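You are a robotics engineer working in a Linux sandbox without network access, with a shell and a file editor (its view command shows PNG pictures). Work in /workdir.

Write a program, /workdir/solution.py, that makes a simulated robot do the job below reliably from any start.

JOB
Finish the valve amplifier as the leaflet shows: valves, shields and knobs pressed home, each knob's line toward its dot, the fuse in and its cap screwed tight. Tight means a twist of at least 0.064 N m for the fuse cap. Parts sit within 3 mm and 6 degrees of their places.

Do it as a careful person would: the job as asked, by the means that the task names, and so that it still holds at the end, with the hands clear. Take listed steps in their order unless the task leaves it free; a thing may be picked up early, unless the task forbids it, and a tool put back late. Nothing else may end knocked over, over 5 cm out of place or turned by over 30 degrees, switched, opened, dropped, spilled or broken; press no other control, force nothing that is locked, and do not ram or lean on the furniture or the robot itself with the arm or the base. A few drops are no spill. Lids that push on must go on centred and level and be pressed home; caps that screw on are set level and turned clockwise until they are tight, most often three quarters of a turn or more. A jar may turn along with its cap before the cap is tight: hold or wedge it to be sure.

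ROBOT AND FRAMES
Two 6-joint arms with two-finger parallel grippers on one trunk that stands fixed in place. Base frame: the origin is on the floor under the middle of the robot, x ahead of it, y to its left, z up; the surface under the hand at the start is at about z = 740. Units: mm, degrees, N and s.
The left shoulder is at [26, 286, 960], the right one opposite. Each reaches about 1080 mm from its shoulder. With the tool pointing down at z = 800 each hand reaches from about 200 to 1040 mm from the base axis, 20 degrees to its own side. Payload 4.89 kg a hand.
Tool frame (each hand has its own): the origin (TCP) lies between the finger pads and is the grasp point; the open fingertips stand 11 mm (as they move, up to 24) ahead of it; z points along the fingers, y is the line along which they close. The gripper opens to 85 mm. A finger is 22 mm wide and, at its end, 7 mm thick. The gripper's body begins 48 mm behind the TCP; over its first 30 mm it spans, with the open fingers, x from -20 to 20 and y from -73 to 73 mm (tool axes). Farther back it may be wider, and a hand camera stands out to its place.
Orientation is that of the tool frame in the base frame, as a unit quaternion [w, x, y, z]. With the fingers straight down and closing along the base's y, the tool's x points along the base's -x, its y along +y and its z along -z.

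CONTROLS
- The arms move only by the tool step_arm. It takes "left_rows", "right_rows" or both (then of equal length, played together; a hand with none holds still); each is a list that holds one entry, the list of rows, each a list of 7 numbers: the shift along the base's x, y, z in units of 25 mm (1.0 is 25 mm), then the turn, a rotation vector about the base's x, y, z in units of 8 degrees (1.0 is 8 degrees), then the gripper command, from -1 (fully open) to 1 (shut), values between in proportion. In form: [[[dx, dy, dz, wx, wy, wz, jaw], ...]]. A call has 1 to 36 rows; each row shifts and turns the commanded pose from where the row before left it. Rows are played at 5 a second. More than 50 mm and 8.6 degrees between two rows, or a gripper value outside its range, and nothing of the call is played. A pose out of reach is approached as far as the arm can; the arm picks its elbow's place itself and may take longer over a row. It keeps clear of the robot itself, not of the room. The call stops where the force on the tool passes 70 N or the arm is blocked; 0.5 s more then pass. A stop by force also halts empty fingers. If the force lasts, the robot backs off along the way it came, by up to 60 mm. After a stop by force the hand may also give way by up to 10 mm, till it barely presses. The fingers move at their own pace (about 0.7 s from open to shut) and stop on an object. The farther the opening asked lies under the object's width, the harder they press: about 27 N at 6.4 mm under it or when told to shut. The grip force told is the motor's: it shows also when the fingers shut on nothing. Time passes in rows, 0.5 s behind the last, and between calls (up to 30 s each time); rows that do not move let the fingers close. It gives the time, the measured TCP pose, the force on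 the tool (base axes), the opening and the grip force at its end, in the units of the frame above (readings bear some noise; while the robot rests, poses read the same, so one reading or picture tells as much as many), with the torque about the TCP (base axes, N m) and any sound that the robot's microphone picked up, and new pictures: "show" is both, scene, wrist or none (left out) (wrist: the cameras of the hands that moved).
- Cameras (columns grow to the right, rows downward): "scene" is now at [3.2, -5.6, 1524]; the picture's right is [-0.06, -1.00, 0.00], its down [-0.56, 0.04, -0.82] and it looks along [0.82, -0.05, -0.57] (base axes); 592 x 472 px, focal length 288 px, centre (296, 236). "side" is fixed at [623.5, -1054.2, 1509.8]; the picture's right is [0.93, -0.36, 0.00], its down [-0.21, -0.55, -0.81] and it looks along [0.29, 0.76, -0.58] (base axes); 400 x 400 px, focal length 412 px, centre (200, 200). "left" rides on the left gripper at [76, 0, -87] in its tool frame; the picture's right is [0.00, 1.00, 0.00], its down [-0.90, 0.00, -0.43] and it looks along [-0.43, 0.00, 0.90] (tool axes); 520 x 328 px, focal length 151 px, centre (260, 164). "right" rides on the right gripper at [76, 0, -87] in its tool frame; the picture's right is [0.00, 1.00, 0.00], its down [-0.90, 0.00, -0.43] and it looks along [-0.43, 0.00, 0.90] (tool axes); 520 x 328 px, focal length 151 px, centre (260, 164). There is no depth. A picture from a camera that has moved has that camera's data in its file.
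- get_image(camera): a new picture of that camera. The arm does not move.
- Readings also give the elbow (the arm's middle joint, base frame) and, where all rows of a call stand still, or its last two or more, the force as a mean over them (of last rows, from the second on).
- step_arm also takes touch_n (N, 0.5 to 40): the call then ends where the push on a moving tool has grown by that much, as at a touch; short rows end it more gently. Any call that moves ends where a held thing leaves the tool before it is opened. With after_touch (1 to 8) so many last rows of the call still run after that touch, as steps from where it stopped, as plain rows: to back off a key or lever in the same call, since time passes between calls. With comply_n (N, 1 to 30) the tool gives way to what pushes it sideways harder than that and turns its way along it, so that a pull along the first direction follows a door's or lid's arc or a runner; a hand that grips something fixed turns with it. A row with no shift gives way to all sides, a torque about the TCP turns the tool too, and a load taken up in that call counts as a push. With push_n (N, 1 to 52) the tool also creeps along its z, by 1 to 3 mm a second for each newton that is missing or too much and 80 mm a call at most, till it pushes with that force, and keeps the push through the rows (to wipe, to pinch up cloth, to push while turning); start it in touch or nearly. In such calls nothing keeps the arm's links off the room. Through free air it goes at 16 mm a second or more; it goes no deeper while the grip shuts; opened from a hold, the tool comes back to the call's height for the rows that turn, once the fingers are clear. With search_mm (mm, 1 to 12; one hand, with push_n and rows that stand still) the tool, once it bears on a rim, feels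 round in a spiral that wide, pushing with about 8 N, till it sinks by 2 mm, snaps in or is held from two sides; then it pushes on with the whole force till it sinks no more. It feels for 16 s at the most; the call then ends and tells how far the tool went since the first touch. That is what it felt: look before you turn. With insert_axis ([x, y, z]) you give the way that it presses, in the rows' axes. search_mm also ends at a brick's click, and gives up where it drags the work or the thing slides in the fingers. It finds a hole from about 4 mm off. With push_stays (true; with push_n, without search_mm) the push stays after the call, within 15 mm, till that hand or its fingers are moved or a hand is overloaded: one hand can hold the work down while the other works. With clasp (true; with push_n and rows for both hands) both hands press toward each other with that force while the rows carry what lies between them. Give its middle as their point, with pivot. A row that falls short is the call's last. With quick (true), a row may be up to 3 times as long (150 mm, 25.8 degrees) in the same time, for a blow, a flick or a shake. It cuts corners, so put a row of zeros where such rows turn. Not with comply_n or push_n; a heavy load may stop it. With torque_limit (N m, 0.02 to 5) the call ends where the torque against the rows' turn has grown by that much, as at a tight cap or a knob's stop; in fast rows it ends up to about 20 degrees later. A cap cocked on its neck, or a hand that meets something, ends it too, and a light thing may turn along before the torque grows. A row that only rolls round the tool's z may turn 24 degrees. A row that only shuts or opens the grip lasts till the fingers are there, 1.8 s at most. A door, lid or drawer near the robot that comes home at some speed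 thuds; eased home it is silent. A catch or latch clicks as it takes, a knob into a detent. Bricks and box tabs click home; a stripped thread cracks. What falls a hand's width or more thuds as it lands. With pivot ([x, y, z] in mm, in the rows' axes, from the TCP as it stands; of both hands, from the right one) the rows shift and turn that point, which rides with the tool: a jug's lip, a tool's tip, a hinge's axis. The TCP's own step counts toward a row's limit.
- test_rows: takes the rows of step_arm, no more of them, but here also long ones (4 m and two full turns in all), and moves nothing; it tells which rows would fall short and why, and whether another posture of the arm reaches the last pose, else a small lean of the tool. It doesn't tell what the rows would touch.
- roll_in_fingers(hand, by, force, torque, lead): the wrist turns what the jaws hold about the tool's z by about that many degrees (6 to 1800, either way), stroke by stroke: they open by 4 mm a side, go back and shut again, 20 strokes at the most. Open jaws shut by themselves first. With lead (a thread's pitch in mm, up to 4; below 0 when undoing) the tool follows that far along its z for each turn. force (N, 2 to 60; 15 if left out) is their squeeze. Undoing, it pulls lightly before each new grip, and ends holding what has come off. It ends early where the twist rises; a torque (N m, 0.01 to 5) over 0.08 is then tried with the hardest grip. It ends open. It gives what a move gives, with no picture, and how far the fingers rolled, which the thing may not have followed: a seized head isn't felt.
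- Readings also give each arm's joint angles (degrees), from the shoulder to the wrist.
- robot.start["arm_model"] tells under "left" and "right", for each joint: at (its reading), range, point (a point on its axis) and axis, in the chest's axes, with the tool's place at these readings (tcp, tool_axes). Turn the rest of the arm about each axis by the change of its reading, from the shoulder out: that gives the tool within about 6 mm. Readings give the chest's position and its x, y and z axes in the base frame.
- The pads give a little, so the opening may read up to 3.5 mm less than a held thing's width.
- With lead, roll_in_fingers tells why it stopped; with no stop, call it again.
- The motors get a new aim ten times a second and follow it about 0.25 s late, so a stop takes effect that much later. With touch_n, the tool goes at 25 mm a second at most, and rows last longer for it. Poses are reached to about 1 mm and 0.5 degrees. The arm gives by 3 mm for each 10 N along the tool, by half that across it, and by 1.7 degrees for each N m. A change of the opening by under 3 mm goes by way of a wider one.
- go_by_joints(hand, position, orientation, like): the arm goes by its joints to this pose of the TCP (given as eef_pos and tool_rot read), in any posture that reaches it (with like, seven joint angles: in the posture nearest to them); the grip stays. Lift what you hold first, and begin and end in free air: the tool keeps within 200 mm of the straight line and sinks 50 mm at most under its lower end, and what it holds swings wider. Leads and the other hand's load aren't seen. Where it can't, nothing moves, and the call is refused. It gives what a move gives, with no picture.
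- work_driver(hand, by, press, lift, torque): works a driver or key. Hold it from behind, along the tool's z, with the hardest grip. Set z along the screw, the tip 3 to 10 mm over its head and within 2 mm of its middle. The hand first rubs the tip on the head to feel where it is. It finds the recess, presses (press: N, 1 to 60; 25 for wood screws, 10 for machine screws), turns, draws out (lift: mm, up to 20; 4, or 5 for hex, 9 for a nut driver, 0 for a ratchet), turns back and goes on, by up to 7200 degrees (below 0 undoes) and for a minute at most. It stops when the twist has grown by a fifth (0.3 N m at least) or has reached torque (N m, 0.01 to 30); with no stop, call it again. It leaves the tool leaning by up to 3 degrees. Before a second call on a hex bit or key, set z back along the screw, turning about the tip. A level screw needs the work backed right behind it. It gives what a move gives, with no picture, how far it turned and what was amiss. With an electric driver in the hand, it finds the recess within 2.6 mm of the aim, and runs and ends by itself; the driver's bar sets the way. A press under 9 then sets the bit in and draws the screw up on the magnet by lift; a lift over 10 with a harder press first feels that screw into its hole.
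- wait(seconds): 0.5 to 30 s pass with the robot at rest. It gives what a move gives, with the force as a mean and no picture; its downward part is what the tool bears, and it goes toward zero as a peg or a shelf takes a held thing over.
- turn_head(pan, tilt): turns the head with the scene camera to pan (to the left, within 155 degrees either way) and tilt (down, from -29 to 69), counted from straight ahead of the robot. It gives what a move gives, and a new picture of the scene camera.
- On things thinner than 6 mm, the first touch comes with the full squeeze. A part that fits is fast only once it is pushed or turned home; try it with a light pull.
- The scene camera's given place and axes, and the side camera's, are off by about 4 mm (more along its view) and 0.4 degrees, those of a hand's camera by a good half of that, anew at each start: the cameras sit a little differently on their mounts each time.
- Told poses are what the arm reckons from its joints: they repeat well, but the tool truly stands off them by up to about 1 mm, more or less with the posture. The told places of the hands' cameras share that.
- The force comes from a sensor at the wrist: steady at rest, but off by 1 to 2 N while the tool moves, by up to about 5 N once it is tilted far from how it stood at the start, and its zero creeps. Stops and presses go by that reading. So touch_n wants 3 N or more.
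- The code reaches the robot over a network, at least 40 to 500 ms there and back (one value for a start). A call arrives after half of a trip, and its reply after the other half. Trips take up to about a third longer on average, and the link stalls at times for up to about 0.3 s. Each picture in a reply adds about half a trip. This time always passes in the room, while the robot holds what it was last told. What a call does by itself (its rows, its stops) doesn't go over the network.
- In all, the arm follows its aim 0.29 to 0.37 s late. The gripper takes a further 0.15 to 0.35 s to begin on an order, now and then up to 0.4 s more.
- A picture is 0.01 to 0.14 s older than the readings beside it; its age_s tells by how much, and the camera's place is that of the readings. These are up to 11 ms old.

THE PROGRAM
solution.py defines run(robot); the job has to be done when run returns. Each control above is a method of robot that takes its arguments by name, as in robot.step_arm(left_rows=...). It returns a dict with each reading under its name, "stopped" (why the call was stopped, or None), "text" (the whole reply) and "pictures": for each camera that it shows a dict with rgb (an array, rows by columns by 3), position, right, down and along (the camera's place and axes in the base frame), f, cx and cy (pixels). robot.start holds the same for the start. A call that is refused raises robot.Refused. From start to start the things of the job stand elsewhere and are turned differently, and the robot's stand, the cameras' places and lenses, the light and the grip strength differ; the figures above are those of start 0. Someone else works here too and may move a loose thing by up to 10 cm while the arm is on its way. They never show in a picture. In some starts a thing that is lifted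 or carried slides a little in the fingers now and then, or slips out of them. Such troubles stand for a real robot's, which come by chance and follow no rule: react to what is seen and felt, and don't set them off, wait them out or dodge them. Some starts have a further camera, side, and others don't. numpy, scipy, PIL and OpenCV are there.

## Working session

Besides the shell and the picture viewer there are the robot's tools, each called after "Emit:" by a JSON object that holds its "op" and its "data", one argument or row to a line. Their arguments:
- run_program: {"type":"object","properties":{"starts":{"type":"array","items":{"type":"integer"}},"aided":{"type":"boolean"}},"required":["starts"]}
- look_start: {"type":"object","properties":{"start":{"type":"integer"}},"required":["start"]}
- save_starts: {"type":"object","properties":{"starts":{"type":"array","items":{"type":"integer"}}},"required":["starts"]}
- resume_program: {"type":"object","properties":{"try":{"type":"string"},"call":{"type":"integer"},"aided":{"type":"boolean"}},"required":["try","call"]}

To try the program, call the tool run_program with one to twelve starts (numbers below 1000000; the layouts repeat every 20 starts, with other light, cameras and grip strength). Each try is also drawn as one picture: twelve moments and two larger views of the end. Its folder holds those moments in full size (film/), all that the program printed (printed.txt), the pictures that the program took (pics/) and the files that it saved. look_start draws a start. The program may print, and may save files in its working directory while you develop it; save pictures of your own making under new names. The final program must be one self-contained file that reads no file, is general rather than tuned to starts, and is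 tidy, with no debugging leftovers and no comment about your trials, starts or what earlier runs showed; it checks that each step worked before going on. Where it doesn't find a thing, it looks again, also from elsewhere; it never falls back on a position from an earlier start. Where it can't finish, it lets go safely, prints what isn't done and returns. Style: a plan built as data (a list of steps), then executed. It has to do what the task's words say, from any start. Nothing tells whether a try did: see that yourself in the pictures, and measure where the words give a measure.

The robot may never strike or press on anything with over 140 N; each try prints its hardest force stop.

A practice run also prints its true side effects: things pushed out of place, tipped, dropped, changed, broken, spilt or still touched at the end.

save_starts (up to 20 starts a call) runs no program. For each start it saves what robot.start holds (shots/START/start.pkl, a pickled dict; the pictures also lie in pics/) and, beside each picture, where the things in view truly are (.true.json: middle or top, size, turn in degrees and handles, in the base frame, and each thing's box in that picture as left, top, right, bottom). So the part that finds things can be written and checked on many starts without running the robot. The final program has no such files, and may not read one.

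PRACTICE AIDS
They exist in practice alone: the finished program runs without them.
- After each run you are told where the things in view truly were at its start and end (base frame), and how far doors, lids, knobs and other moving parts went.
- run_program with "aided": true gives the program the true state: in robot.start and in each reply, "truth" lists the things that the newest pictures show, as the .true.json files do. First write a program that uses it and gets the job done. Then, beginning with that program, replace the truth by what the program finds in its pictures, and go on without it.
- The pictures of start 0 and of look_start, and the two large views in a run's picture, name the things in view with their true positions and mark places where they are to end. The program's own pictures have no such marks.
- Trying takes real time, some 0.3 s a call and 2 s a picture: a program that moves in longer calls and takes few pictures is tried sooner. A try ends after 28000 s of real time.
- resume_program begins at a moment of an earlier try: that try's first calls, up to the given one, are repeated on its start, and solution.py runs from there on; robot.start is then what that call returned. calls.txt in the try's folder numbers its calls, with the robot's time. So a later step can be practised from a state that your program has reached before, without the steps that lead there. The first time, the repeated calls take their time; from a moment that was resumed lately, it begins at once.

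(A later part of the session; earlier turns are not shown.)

Emit:
{"op": "run_program", "data": {
  "starts": [62,63,64,65,66,67,68,70,71,75,78,79],
  "aided": true
}}

```text
start 62: the program ran to its end; ended at 1536 s after 584 calls; force stops 0; side effects: none; picture: runs/015_start62/film.png
truly, at the start (base frame, mm): power valve middle [832.0, 444.0, 799.0], turned 46.0 degrees; power valve middle [929.0, 142.0, 799.0], turned 176.0 degrees; rectifier valve middle [606.0, 109.0, 780.0], turned -109.0 degrees; small valve middle [735.0, 375.0, 788.0], turned -90.0 degrees; small valve middle [800.0, 375.0, 788.0], turned -90.0 degrees; small valve middle [865.0, 375.0, 788.0], turned -90.0 degrees; valve shield middle [830.0, -311.0, 781.0], turned 165.0 degrees; valve shield middle [607.0, -363.0, 772.0], turned 139.0 degrees; valve shield middle [760.0, -118.0, 781.0], turned -35.0 degrees; fuse cap middle [735.0, -242.0, 761.0], turned -95.0 degrees; control knob middle [909.0, -202.0, 758.0], turned 49.0 degrees; control knob middle [586.0, -36.0, 749.0], turned 73.0 degrees; control knob middle [916.0, -311.0, 758.0], turned 147.0 degrees; control knob middle [935.0, -154.0, 758.0], turned -104.0 degrees; amplifier chassis middle [760.0, 80.0, 800.0], turned -90.0 degrees; valve rack middle [785.0, 345.0, 757.0], turned -90.0 degrees
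truly, at the end (base frame, mm): amplifier fuse middle [464.0, 150.0, 743.0], turned 99.0 degrees; power valve middle [643.0, 506.0, 761.0], turned -121.0 degrees; power valve middle [611.0, -31.0, 756.0], turned -1.0 degrees; rectifier valve middle [549.0, -152.0, 755.0], turned 81.0 degrees; valve shield middle [667.0, -127.0, 763.0], turned -108.0 degrees; valve shield middle [609.0, -219.0, 760.0], turned -84.0 degrees; valve shield middle [530.0, -303.0, 754.0], turned 29.0 degrees; control knob middle [485.0, -14.0, 752.0], turned 60.0 degrees; control knob middle [771.0, -376.0, 752.0], turned 59.0 degrees; control knob middle [534.0, -381.0, 752.0], turned -169.0 degrees; control knob middle [463.0, -133.0, 752.0], turned 33.0 degrees; amplifier leaflet middle [1069.0, 44.0, 873.0], turned -90.0 degrees; amplifier chassis middle [760.0, 80.0, 800.0], turned -90.0 degrees; amplifier project board middle [790.0, 80.0, 744.0], turned -90.0 degrees; valve rack middle [785.0, 345.0, 757.0], turned -90.0 degrees
t 1536 calls 584 pics 365 placed 28 real 2042

start 63: the program ran to its end; ended at 1540 s after 579 calls; force stops 0; side effects: va shield1 on the floor; va shield3 on the floor; picture: runs/015_start63/film.png
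truly, at the start (base frame, mm): power valve middle [975.0, 177.0, 755.0], turned -95.0 degrees; power valve middle [931.0, 211.0, 761.0], turned 110.0 degrees; rectifier valve middle [563.0, 97.0, 780.0], turned 55.0 degrees; small valve middle [685.0, 225.0, 788.0], turned -90.0 degrees; small valve middle [750.0, 225.0, 788.0], turned -90.0 degrees; small valve middle [815.0, 225.0, 788.0], turned -90.0 degrees; valve shield middle [613.0, -369.0, 781.0], turned 60.0 degrees; valve shield middle [722.0, -415.0, 781.0], turned 132.0 degrees; valve shield middle [866.0, -245.0, 781.0], turned -179.0 degrees; fuse cap middle [558.0, -107.0, 752.0], turned 19.0 degrees; control knob middle [840.0, -25.0, 758.0], turned -112.0 degrees; control knob middle [847.0, -160.0, 758.0], turned -167.0 degrees; control knob middle [547.0, -157.0, 752.0], turned -91.0 degrees; control knob middle [860.0, -346.0, 758.0], turned -62.0 degrees; valve rack middle [735.0, 195.0, 757.0], turned -90.0 degrees; amplifier chassis middle [710.0, -70.0, 800.0], turned -90.0 degrees
truly, at the end (base frame, mm): amplifier fuse middle [527.0, -499.0, 756.0], turned 90.0 degrees; power valve middle [975.0, 177.0, 755.0], turned -95.0 degrees; power valve middle [931.0, 214.0, 761.0], turned 127.0 degrees; rectifier valve middle [511.0, 180.0, 755.0], turned 150.0 degrees; small valve middle [619.0, 384.0, 757.0], turned -37.0 degrees; small valve middle [648.0, 328.0, 759.0], turned -179.0 degrees; small valve middle [594.0, -15.0, 778.0], turned -82.0 degrees; valve shield middle [900.0, 344.0, 772.0], turned -131.0 degrees; fuse cap middle [560.0, -412.0, 755.0], turned 68.0 degrees; control knob middle [840.0, -25.0, 758.0], turned -112.0 degrees; control knob middle [860.0, -422.0,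 761.0], turned -155.0 degrees; control knob middle [547.0, -157.0, 752.0], turned -91.0 degrees; control knob middle [560.0, 180.0, 752.0], turned 104.0 degrees; amplifier leaflet middle [1017.0, -74.0, 873.0], turned -91.0 degrees; amplifier chassis middle [710.0, -70.0, 800.0], turned -90.0 degrees; amplifier project board middle [740.0, -70.0, 744.0], turned -90.0 degrees
t 1539 calls 579 pics 386 placed 28 real 2036

start 64: the program ran to its end; ended at 1476 s after 555 calls; force stops 0; side effects: none; picture: runs/015_start64/film.png
truly, at the start (base frame, mm): power valve middle [770.0, 209.0, 798.0], turned 101.0 degrees; power valve middle [891.0, 44.0, 799.0], turned -9.0 degrees; rectifier valve middle [568.0, 268.0, 755.0], turned 84.0 degrees; small valve middle [735.0, 325.0, 788.0], turned -90.0 degrees; small valve middle [800.0, 325.0, 788.0], turned -90.0 degrees; small valve middle [865.0, 325.0, 788.0], turned -90.0 degrees; valve shield middle [916.0, 119.0, 781.0], turned 148.0 degrees; valve shield middle [945.0, -211.0, 781.0], turned -21.0 degrees; valve shield middle [571.0, -222.0, 754.0], turned -89.0 degrees; fuse cap middle [790.0, -349.0, 761.0], turned 10.0 degrees; control knob middle [699.0, -333.0, 758.0], turned -84.0 degrees; control knob middle [916.0, -264.0, 758.0], turned 62.0 degrees; control knob middle [822.0, -234.0, 758.0], turned 87.0 degrees; control knob middle [658.0, -400.0, 755.0], turned -170.0 degrees; valve rack middle [785.0, 295.0, 757.0], turned -90.0 degrees; amplifier chassis middle [760.0, 30.0, 800.0], turned -90.0 degrees
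truly, at the end (base frame, mm): power valve middle [770.0, 209.0, 798.0], turned 101.0 degrees; power valve middle [772.0, 422.0, 764.0], turned -40.0 degrees; rectifier valve middle [568.0, 268.0, 755.0], turned 84.0 degrees; small valve middle [538.0, -178.0, 751.0], turned -40.0 degrees; small valve middle [499.0, -446.0, 751.0], turned -157.0 degrees; valve shield middle [855.0, 265.0, 798.0], turned -60.0 degrees; valve shield middle [606.0, 237.0, 759.0], turned 40.0 degrees; valve shield middle [571.0, -222.0, 754.0], turned -89.0 degrees; fuse cap middle [590.0, 130.0, 752.0], turned 76.0 degrees; control knob middle [534.0, 77.0, 749.0], turned -178.0 degrees; control knob middle [743.0, -275.0, 761.0], turned 37.0 degrees; control knob middle [645.0, -208.0, 761.0], turned -150.0 degrees; control knob middle [658.0, -400.0, 755.0], turned -170.0 degrees; amplifier leaflet middle [1064.0, 38.0, 873.0], turned -90.0 degrees; amplifier chassis middle [760.0, 30.0, 800.0], turned -90.0 degrees; amplifier project board middle [790.0, 30.0, 744.0], turned -90.0 degrees
t 1476 calls 555 pics 356 placed 27 real 1978

start 65: the program ran to its end; ended at 1507 s after 580 calls; force stops 0; side effects: none; picture: runs/015_start65/film.png
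truly, at the start (base frame, mm): power valve middle [601.0, 456.0, 799.0], turned 131.0 degrees; power valve middle [791.0, 85.0, 799.0], turned 33.0 degrees; rectifier valve middle [766.0, 432.0, 789.0], turned 9.0 degrees; small valve middle [635.0, 375.0, 788.0], turned -90.0 degrees; small valve middle [700.0, 375.0, 788.0], turned -90.0 degrees; small valve middle [765.0, 375.0, 788.0], turned -90.0 degrees; valve shield middle [831.0, 16.0, 781.0], turned 147.0 degrees; valve shield middle [570.0, -237.0, 781.0], turned -69.0 degrees; valve shield middle [760.0, -169.0, 781.0], turned 73.0 degrees; fuse cap middle [834.0, -300.0, 761.0], turned -81.0 degrees; control knob middle [693.0, -141.0, 758.0], turned 65.0 degrees; control knob middle [841.0, -232.0, 758.0], turned -44.0 degrees; control knob middle [552.0, -120.0, 758.0], turned -5.0 degrees; control knob middle [715.0, -272.0, 758.0], turned 92.0 degrees; valve rack middle [685.0, 345.0, 757.0], turned -90.0 degrees; amplifier chassis middle [660.0, 80.0, 800.0], turned -90.0 degrees
truly, at the end (base frame, mm): amplifier fuse middle [531.0, -282.0, 752.0], turned -111.0 degrees; power valve middle [716.0, 550.0, 755.0], turned 80.0 degrees; power valve middle [695.0, -279.0, 799.0], turned 115.0 degrees; rectifier valve middle [681.0, -347.0, 760.0], turned -173.0 degrees; small valve middle [572.0, -179.0, 778.0], turned -149.0 degrees; small valve middle [365.0, -40.0, 751.0], turned -50.0 degrees; small valve middle [464.0, 151.0, 750.0], turned -124.0 degrees; valve shield middle [830.0, 542.0, 754.0], turned -148.0 degrees; valve shield middle [426.0, -231.0, 755.0], turned -174.0 degrees; valve shield middle [760.0, -169.0, 781.0], turned 73.0 degrees; control knob middle [418.0, 144.0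, 752.0], turned -150.0 degrees; control knob middle [841.0, -232.0, 758.0], turned -44.0 degrees; control knob middle [510.0, 47.0, 749.0], turned 10.0 degrees; control knob middle [714.0, -340.0, 752.0], turned 61.0 degrees; amplifier leaflet middle [963.0, 80.0, 873.0], turned -90.0 degrees; amplifier chassis middle [660.0, 80.0, 800.0], turned -90.0 degrees
t 1507 calls 580 pics 379 placed 28 real 2009

start 66: the program ran to its end; ended at 1479 s after 548 calls; force stops 0; side effects: none; picture: runs/015_start66/film.png
truly, at the start (base frame, mm): power valve middle [645.0, -267.0, 799.0], turned 57.0 degrees; power valve middle [589.0, -218.0, 799.0], turned -73.0 degrees; rectifier valve middle [798.0, -236.0, 789.0], turned 168.0 degrees; small valve middle [765.0, -175.0, 788.0], turned 90.0 degrees; small valve middle [700.0, -175.0, 788.0], turned 90.0 degrees; small valve middle [635.0, -175.0, 788.0], turned 90.0 degrees; valve shield middle [717.0, 603.0, 772.0], turned 161.0 degrees; valve shield middle [822.0, 514.0, 781.0], turned -172.0 degrees; valve shield middle [592.0, 281.0, 781.0], turned 42.0 degrees; fuse cap middle [796.0, 351.0, 761.0], turned 140.0 degrees; control knob middle [576.0, 511.0, 758.0], turned -113.0 degrees; control knob middle [605.0, 150.0, 758.0], turned -102.0 degrees; control knob middle [668.0, 492.0, 758.0], turned -176.0 degrees; control knob middle [546.0, 425.0, 758.0], turned 167.0 degrees; amplifier leaflet middle [434.0, 137.0, 873.0], turned 90.0 degrees; valve rack middle [715.0, -145.0, 757.0], turned 90.0 degrees
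truly, at the end (base frame, mm): power valve middle [606.0, -298.0, 756.0], turned 108.0 degrees; power valve middle [789.0, -302.0, 756.0], turned 99.0 degrees; rectifier valve middle [562.0, -16.0, 764.0], turned 4.0 degrees; small valve middle [714.0, -143.0, 795.0], turned 164.0 degrees; small valve middle [700.0, -175.0, 788.0], turned 90.0 degrees; small valve middle [1027.0, -255.0, 751.0], turned -24.0 degrees; valve shield middle [774.0, 426.0, 781.0], turned -73.0 degrees; valve shield middle [592.0, 470.0, 764.0], turned 103.0 degrees; valve shield middle [906.0, 234.0, 755.0], turned 2.0 degrees; fuse cap middle [794.0, 229.0, 805.0], turned 26.0 degrees; control knob middle [792.0, 356.0, 761.0], turned 162.0 degrees; control knob middle [605.0, 150.0, 758.0], turned -102.0 degrees; control knob middle [670.0, 544.0, 752.0], turned 152.0 degrees; control knob middle [725.0, 564.0, 752.0], turned -149.0 degrees; amplifier chassis middle [740.0, 120.0, 800.0], turned 90.0 degrees; amplifier project board middle [710.0, 120.0, 744.0], turned 90.0 degrees
t 1478 calls 548 pics 354 placed 27 real 1989

start 67: the program ran to its end; ended at 1520 s after 582 calls; force stops 0; side effects: none; picture: runs/015_start67/film.png
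truly, at the start (base frame, mm): power valve middle [896.0, 434.0, 799.0], turned 172.0 degrees; power valve middle [707.0, 459.0, 799.0], turned -114.0 degrees; rectifier valve middle [919.0, 322.0, 789.0], turned -108.0 degrees; small valve middle [735.0, 375.0, 788.0], turned -90.0 degrees; small valve middle [800.0, 375.0, 788.0], turned -90.0 degrees; small valve middle [865.0, 375.0, 788.0], turned -90.0 degrees; valve shield middle [917.0, -128.0, 781.0], turned 74.0 degrees; valve shield middle [630.0, -236.0, 781.0], turned -102.0 degrees; valve shield middle [877.0, -309.0, 781.0], turned 97.0 degrees; fuse cap middle [780.0, -120.0, 761.0], turned 125.0 degrees; control knob middle [687.0, -192.0, 758.0], turned 60.0 degrees; control knob middle [818.0, -346.0, 749.0], turned 45.0 degrees; control knob middle [923.0, -226.0, 758.0], turned -51.0 degrees; control knob middle [816.0, -229.0, 758.0], turned 51.0 degrees; valve rack middle [785.0, 345.0, 757.0], turned -90.0 degrees
truly, at the end (base frame, mm): power valve middle [602.0, 55.0, 756.0], turned -13.0 degrees; power valve middle [524.0, -86.0, 755.0], turned 164.0 degrees; rectifier valve middle [428.0, -189.0, 756.0], turned -10.0 degrees; small valve middle [735.0, 375.0, 788.0], turned -90.0 degrees; small valve middle [800.0, 375.0, 788.0], turned -90.0 degrees; small valve middle [769.0, 428.0, 778.0], turned -15.0 degrees; valve shield middle [655.0, -335.0, 764.0], turned -173.0 degrees; valve shield middle [470.0, 31.0, 755.0], turned 58.0 degrees; valve shield middle [646.0, -1.0, 781.0], turned -130.0 degrees; fuse cap middle [887.0, -168.0, 761.0], turned -56.0 degrees; control knob middle [712.0, -48.0, 805.0], turned 177.0 degrees; control knob middle [531.0, 118.0, 752.0], turned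 -115.0 degrees; control knob middle [590.0, -108.0, 749.0], turned 145.0 degrees; control knob middle [648.0, 436.0, 761.0], turned -10.0 degrees; amplifier leaflet middle [1071.0, 70.0, 873.0], turned -89.0 degrees; amplifier chassis middle [760.0, 80.0, 800.0], turned -90.0 degrees
t 1520 calls 582 pics 379 placed 28 real 2063

start 68: the program ran to its end; ended at 1551 s after 535 calls; force stops 0; side effects: none; picture: runs/015_start68/film.png
truly, at the start (base frame, mm): power valve middle [829.0, 230.0, 799.0], turned 163.0 degrees; power valve middle [666.0, 287.0, 799.0], turned -91.0 degrees; rectifier valve middle [492.0, 81.0, 780.0], turned -69.0 degrees; small valve middle [635.0, 225.0, 788.0], turned -90.0 degrees; small valve middle [700.0, 225.0, 788.0], turned -90.0 degrees; small valve middle [765.0, 225.0, 788.0], turned -90.0 degrees; valve shield middle [535.0, -236.0, 781.0], turned 177.0 degrees; valve shield middle [799.0, -79.0, 781.0], turned -115.0 degrees; valve shield middle [692.0, -468.0, 781.0], turned 40.0 degrees; fuse cap middle [814.0, -450.0, 761.0], turned 146.0 degrees; control knob middle [459.0, -136.0, 749.0], turned 177.0 degrees; control knob middle [574.0, -379.0, 758.0], turned 35.0 degrees; control knob middle [630.0, -433.0, 758.0], turned 31.0 degrees; control knob middle [851.0, -403.0, 758.0], turned -102.0 degrees; valve rack middle [685.0, 195.0, 757.0], turned -90.0 degrees; amplifier chassis middle [660.0, -70.0, 800.0], turned -90.0 degrees
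truly, at the end (base frame, mm): power valve middle [539.0, 302.0, 764.0], turned -13.0 degrees; power valve middle [386.0, 251.0, 756.0], turned 139.0 degrees; rectifier valve middle [418.0, 123.0, 756.0], turned 15.0 degrees; small valve middle [586.0, 337.0, 757.0], turned -159.0 degrees; small valve middle [700.0, 225.0, 788.0], turned -90.0 degrees; small valve middle [869.0, 228.0, 750.0], turned 11.0 degrees; valve shield middle [323.0, 118.0, 755.0], turned -19.0 degrees; valve shield middle [381.0, -31.0, 754.0], turned -86.0 degrees; valve shield middle [666.0, -451.0, 763.0], turned 18.0 degrees; fuse cap middle [479.0, -339.0, 752.0], turned 49.0 degrees; control knob middle [619.0, -108.0, 805.0], turned 46.0 degrees; control knob middle [868.0, -330.0, 752.0], turned 91.0 degrees; control knob middle [718.0, -443.0, 761.0], turned 13.0 degrees; amplifier leaflet middle [968.0, -91.0, 873.0], turned -90.0 degrees; amplifier chassis middle [660.0, -70.0, 800.0], turned -90.0 degrees; amplifier project board middle [690.0, -70.0, 744.0], turned -90.0 degrees
t 1551 calls 535 pics 339 placed 25 real 2012

start 70: the program ran to its end; ended at 1509 s after 556 calls; force stops 0; side effects: none; picture: runs/015_start70/film.png
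truly, at the start (base frame, mm): power valve middle [677.0, 297.0, 799.0], turned 26.0 degrees; power valve middle [548.0, 309.0, 799.0], turned -44.0 degrees; rectifier valve middle [495.0, 177.0, 789.0], turned -52.0 degrees; small valve middle [585.0, 225.0, 788.0], turned -90.0 degrees; small valve middle [650.0, 225.0, 788.0], turned -90.0 degrees; small valve middle [715.0, 225.0, 788.0], turned -90.0 degrees; valve shield middle [777.0, -108.0, 781.0], turned -135.0 degrees; valve shield middle [863.0, -458.0, 772.0], turned -133.0 degrees; valve shield middle [737.0, -514.0, 772.0], turned -48.0 degrees; fuse cap middle [523.0, -375.0, 761.0], turned -90.0 degrees; control knob middle [690.0, -289.0, 758.0], turned -69.0 degrees; control knob middle [795.0, -384.0, 758.0], turned -23.0 degrees; control knob middle [679.0, -446.0, 758.0], turned -41.0 degrees; control knob middle [603.0, -305.0, 758.0], turned 19.0 degrees; valve rack middle [635.0, 195.0, 757.0], turned -90.0 degrees; amplifier chassis middle [610.0, -70.0, 800.0], turned -90.0 degrees
truly, at the end (base frame, mm): power valve middle [338.0, 47.0, 755.0], turned -173.0 degrees; power valve middle [227.0, 360.0, 756.0], turned 175.0 degrees; rectifier valve middle [999.0, -318.0, 756.0], turned -140.0 degrees; small valve middle [585.0, 225.0, 788.0], turned -90.0 degrees; small valve middle [650.0, 225.0, 788.0], turned -90.0 degrees; small valve middle [374.0, 200.0, 751.0], turned -59.0 degrees; valve shield middle [354.0, -332.0, 754.0], turned 50.0 degrees; valve shield middle [716.0, -514.0, 754.0], turned 148.0 degrees; valve shield middle [407.0, 232.0, 755.0], turned -130.0 degrees; fuse cap middle [401.0, -347.0, 751.0], turned -173.0 degrees; control knob middle [457.0, -30.0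, 752.0], turned -48.0 degrees; control knob middle [324.0, -171.0, 752.0], turned 6.0 degrees; control knob middle [477.0, -494.0, 749.0], turned -64.0 degrees; control knob middle [487.0, 179.0, 761.0], turned -111.0 degrees; amplifier leaflet middle [913.0, -70.0, 873.0], turned -90.0 degrees; amplifier chassis middle [610.0, -70.0, 800.0], turned -90.0 degrees
t 1509 calls 556 pics 327 placed 26 real 1967

start 71: the program ran to its end; ended at 1165 s after 460 calls; force stops 0; side effects: va fuse cap is still touched; picture: runs/015_start71/film.png
truly, at the start (base frame, mm): power valve middle [741.0, 55.0, 799.0], turned -178.0 degrees; power valve middle [797.0, 284.0, 799.0], turned 83.0 degrees; rectifier valve middle [681.0, 327.0, 789.0], turned 103.0 degrees; small valve middle [585.0, 275.0, 788.0], turned -90.0 degrees; small valve middle [650.0, 275.0, 788.0], turned -90.0 degrees; small valve middle [715.0, 275.0, 788.0], turned -90.0 degrees; valve shield middle [618.0, -374.0, 781.0], turned 169.0 degrees; valve shield middle [734.0, -460.0, 754.0], turned -178.0 degrees; valve shield middle [492.0, -301.0, 781.0], turned -116.0 degrees; fuse cap middle [755.0, -119.0, 761.0], turned -157.0 degrees; control knob middle [552.0, -319.0, 758.0], turned 158.0 degrees; control knob middle [499.0, -232.0, 758.0], turned 9.0 degrees; control knob middle [383.0, -123.0, 749.0], turned 102.0 degrees; control knob middle [835.0, -286.0, 752.0], turned 52.0 degrees; valve rack middle [635.0, 245.0, 757.0], turned -90.0 degrees; amplifier chassis middle [610.0, -20.0, 800.0], turned -90.0 degrees
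truly, at the end (base frame, mm): power valve middle [652.0, -445.0, 761.0], turned -159.0 degrees; power valve middle [318.0, 332.0, 756.0], turned -36.0 degrees; rectifier valve middle [966.0, 560.0, 755.0], turned -137.0 degrees; small valve middle [829.0, 365.0, 753.0], turned 131.0 degrees; small valve middle [650.0, 275.0, 788.0], turned -90.0 degrees; small valve middle [714.0, 150.0, 778.0], turned -46.0 degrees; valve shield middle [410.0, -331.0, 755.0], turned 44.0 degrees; valve shield middle [734.0, -460.0, 754.0], turned -178.0 degrees; valve shield middle [358.0, -259.0, 754.0], turned -151.0 degrees; fuse cap middle [793.0, 230.0, 840.0], turned 83.0 degrees; control knob middle [493.0, -69.0, 761.0], turned -159.0 degrees; control knob middle [552.0, -440.0, 752.0], turned -114.0 degrees; control knob middle [774.0, -379.0, 761.0], turned -141.0 degrees; control knob middle [835.0, -286.0, 752.0], turned 52.0 degrees; valve rack middle [635.0, 245.0, 757.0], turned -90.0 degrees; amplifier leaflet middle [917.0, -16.0, 873.0], turned -91.0 degrees
^^^^^^^^^^^^^^^^^^^^^^^^^^^^^^^^^^^^^^^^^^
  File "solution.py", line 1259, in go
    self.park(other)
    ~~~~~~~~~^^^^^^^
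  File "solution.py", line 1253, in park
    arm.move(route(self.bench, arm, goal))
             ~~~~~^^^^^^^^^^^^^^^^^^^^^^^
  File "solution.py", line 960, in route
    raise Trouble(f"no clear way for the {arm.name} arm")
<run_path>.Trouble: no clear way for the right arm

t 1165 calls 460 pics 256 placed 21 real 1489

start 75: the program ran to its end; ended at 1559 s after 541 calls; force stops 0; side effects: none; picture: runs/015_start75/film.png
truly, at the start (base frame, mm): power valve middle [712.0, 442.0, 799.0], turned 118.0 degrees; power valve middle [543.0, 321.0, 799.0], turned 84.0 degrees; rectifier valve middle [848.0, 340.0, 789.0], turned 120.0 degrees; small valve middle [635.0, 375.0, 788.0], turned -90.0 degrees; small valve middle [700.0, 375.0, 788.0], turned -90.0 degrees; small valve middle [765.0, 375.0, 788.0], turned -90.0 degrees; valve shield middle [729.0, -138.0, 781.0], turned -63.0 degrees; valve shield middle [716.0, -247.0, 781.0], turned 172.0 degrees; valve shield middle [480.0, -167.0, 755.0], turned -92.0 degrees; fuse cap middle [558.0, -275.0, 761.0], turned 153.0 degrees; control knob middle [773.0, -258.0, 758.0], turned 174.0 degrees; control knob middle [793.0, 43.0, 758.0], turned 134.0 degrees; control knob middle [487.0, -76.0, 749.0], turned 55.0 degrees; control knob middle [732.0, -358.0, 749.0], turned 2.0 degrees; valve rack middle [685.0, 345.0, 757.0], turned -90.0 degrees; amplifier chassis middle [660.0, 80.0, 800.0], turned -90.0 degrees
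truly, at the end (base frame, mm): power valve middle [473.0, 82.0, 756.0], turned -113.0 degrees; power valve middle [630.0, 508.0, 756.0], turned -72.0 degrees; rectifier valve middle [375.0, -374.0, 756.0], turned 20.0 degrees; small valve middle [833.0, 367.0, 760.0], turned 147.0 degrees; small valve middle [850.0, -187.0, 760.0], turned 11.0 degrees; small valve middle [392.0, -89.0, 769.0], turned -135.0 degrees; valve shield middle [518.0, 566.0, 755.0], turned 40.0 degrees; valve shield middle [371.0, -2.0, 772.0], turned -10.0 degrees; valve shield middle [480.0, -167.0, 755.0], turned -92.0 degrees; fuse cap middle [512.0, 112.0, 751.0], turned -173.0 degrees; control knob middle [531.0, 222.0, 761.0], turned -15.0 degrees; control knob middle [793.0, 43.0, 758.0], turned 134.0 degrees; control knob middle [457.0, -86.0, 752.0], turned -93.0 degrees; control knob middle [615.0, 215.0, 805.0], turned -63.0 degrees; amplifier leaflet middle [963.0, 80.0, 873.0], turned -90.0 degrees; amplifier chassis middle [660.0, 80.0, 800.0], turned -90.0 degrees
t 1558 calls 541 pics 331 placed 26 real 2022

start 78: the program ran to its end; ended at 1483 s after 585 calls; force stops 0; side effects: va shield2 on the floor; picture: runs/015_start78/film.png
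truly, at the start (base frame, mm): power valve middle [748.0, 116.0, 764.0], turned -4.0 degrees; power valve middle [820.0, 341.0, 761.0], turned 140.0 degrees; rectifier valve middle [881.0, 223.0, 755.0], turned 89.0 degrees; small valve middle [585.0, 275.0, 788.0], turned -90.0 degrees; small valve middle [650.0, 275.0, 788.0], turned -90.0 degrees; small valve middle [715.0, 275.0, 788.0], turned -90.0 degrees; valve shield middle [476.0, -230.0, 781.0], turned 35.0 degrees; valve shield middle [654.0, -227.0, 781.0], turned -178.0 degrees; valve shield middle [748.0, -344.0, 781.0], turned 45.0 degrees; fuse cap middle [559.0, -326.0, 761.0], turned -148.0 degrees; control knob middle [541.0, -405.0, 758.0], turned -127.0 degrees; control knob middle [545.0, -249.0, 758.0], turned -130.0 degrees; control knob middle [788.0, -428.0, 755.0], turned -17.0 degrees; control knob middle [624.0, -461.0, 749.0], turned -57.0 degrees; valve rack middle [635.0, 245.0, 757.0], turned -90.0 degrees; amplifier chassis middle [610.0, -20.0, 800.0], turned -90.0 degrees
truly, at the end (base frame, mm): power valve middle [748.0, 116.0, 764.0], turned -4.0 degrees; power valve middle [820.0, 341.0, 761.0], turned 140.0 degrees; rectifier valve middle [881.0, 223.0, 755.0], turned 89.0 degrees; small valve middle [821.0, 450.0, 750.0], turned 58.0 degrees; small valve middle [409.0, -33.0, 769.0], turned -135.0 degrees; small valve middle [455.0, 351.0, 755.0], turned -64.0 degrees; valve shield middle [457.0, -79.0, 772.0], turned 135.0 degrees; valve shield middle [596.0, -471.0, 755.0], turned -15.0 degrees; fuse cap middle [599.0, 248.0, 778.0], turned 33.0 degrees; control knob middle [550.0, -138.0, 805.0], turned -147.0 degrees; control knob middle [837.0, -411.0, 749.0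], turned -132.0 degrees; control knob middle [788.0, -428.0, 755.0], turned -17.0 degrees; control knob middle [485.0, -20.0, 761.0], turned -138.0 degrees; amplifier leaflet middle [913.0, -20.0, 873.0], turned -90.0 degrees; amplifier chassis middle [610.0, -20.0, 800.0], turned -90.0 degrees; amplifier project board middle [640.0, -20.0, 744.0], turned -90.0 degrees
t 1483 calls 585 pics 385 placed 28 real 1999

start 79: the program ran to its end; ended at 1474 s after 586 calls; force stops 0; side effects: va large1 on the floor; picture: runs/015_start79/film.png
truly, at the start (base frame, mm): power valve middle [840.0, 217.0, 799.0], turned -177.0 degrees; power valve middle [639.0, 450.0, 764.0], turned 3.0 degrees; rectifier valve middle [877.0, 281.0, 789.0], turned -105.0 degrees; small valve middle [685.0, 374.0, 788.0], turned -90.0 degrees; small valve middle [750.0, 374.0, 788.0], turned -89.0 degrees; small valve middle [815.0, 375.0, 788.0], turned -89.0 degrees; valve shield middle [616.0, -255.0, 781.0], turned -53.0 degrees; valve shield middle [954.0, -230.0, 754.0], turned 92.0 degrees; valve shield middle [778.0, -259.0, 781.0], turned -66.0 degrees; fuse cap middle [652.0, -146.0, 761.0], turned -107.0 degrees; control knob middle [524.0, 143.0, 749.0], turned -134.0 degrees; control knob middle [852.0, -122.0, 758.0], turned -97.0 degrees; control knob middle [934.0, -165.0, 752.0], turned -102.0 degrees; control knob middle [840.0, -356.0, 749.0], turned 87.0 degrees; valve rack middle [735.0, 344.0, 757.0], turned -89.0 degrees; amplifier chassis middle [710.0, 80.0, 800.0], turned -90.0 degrees
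truly, at the end (base frame, mm): 
t 1474 calls 586 pics 383 placed 29 real 1987
```

```bash
cd /workdir && ls && wc -l src/*.py tools/*.py dev_*.py && ls runs | tail -60
```

```text
__pycache__
build.sh
data
dev_collect.py
dev_log.py
dev_main.py
dev_mess.py
lib0.py
mess.sh
nets
pics
runs
shots
solution.py
src
src_old1
src_old2
start0
tools
v
   138 src/10_geometry.py
   208 src/20_kit.py
   172 src/30_arm.py
   132 src/40_view.py
    97 src/45_network.py
   159 src/48_parts.py
    87 src/50_travel.py
   223 src/60_grips.py
   157 src/70_setup.py
   218 src/80_work.py
    52 src/90_plan.py
   560 src/99_weights.py
    46 tools/base.py
    46 tools/cal0.py
    30 tools/cal1.py
     9 tools/cal2.py
    14 tools/cal3.py
    20 tools/cal4.py
    21 tools/dbg_plan.py
    16 tools/dbg_route.py
    11 tools/ev_bench.py
    31 tools/ev_plan.py
    21 tools/ev_scan.py
    15 tools/grip.py
    21 tools/lying.py
    28 tools/lying2.py
    58 tools/mkdata.py
    10 tools/mont.py
    11 tools/mosaic.py
    10 tools/pack.py
    24 tools/room.py
     8 tools/sheet.py
    10 tools/short.py
    23 tools/show_marks.py
     2 tools/sub.py
    10 tools/summ.py
    13 tools/t_ik.py
   142 tools/train.py
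    43 tools/vis0.py
    37 dev_collect.py
    29 dev_log.py
    62 dev_main.py
    93 dev_mess.py
  3117 total
002_start4
003_start6
004_start18
005_start0
006_start0
007_start0
008_start23
008_start26
009_start23
009_start24
009_start26
010_start20
010_start21
010_start22
010_start25
010_start27
010_start28
010_start29
010_start31
010_start33
010_start36
010_start38
010_start39
011_start30
011_start32
011_start34
011_start35
011_start37
012_start40
012_start49
013_start41
013_start43
013_start44
013_start46
013_start51
013_start52
013_start53
013_start56
013_start57
013_start58
013_start59
013_start69
014_start60
014_start61
015_start62
015_start63
015_start64
015_start65
015_start66
015_start67
015_start68
015_start70
015_start71
015_start75
015_start78
015_start79
```

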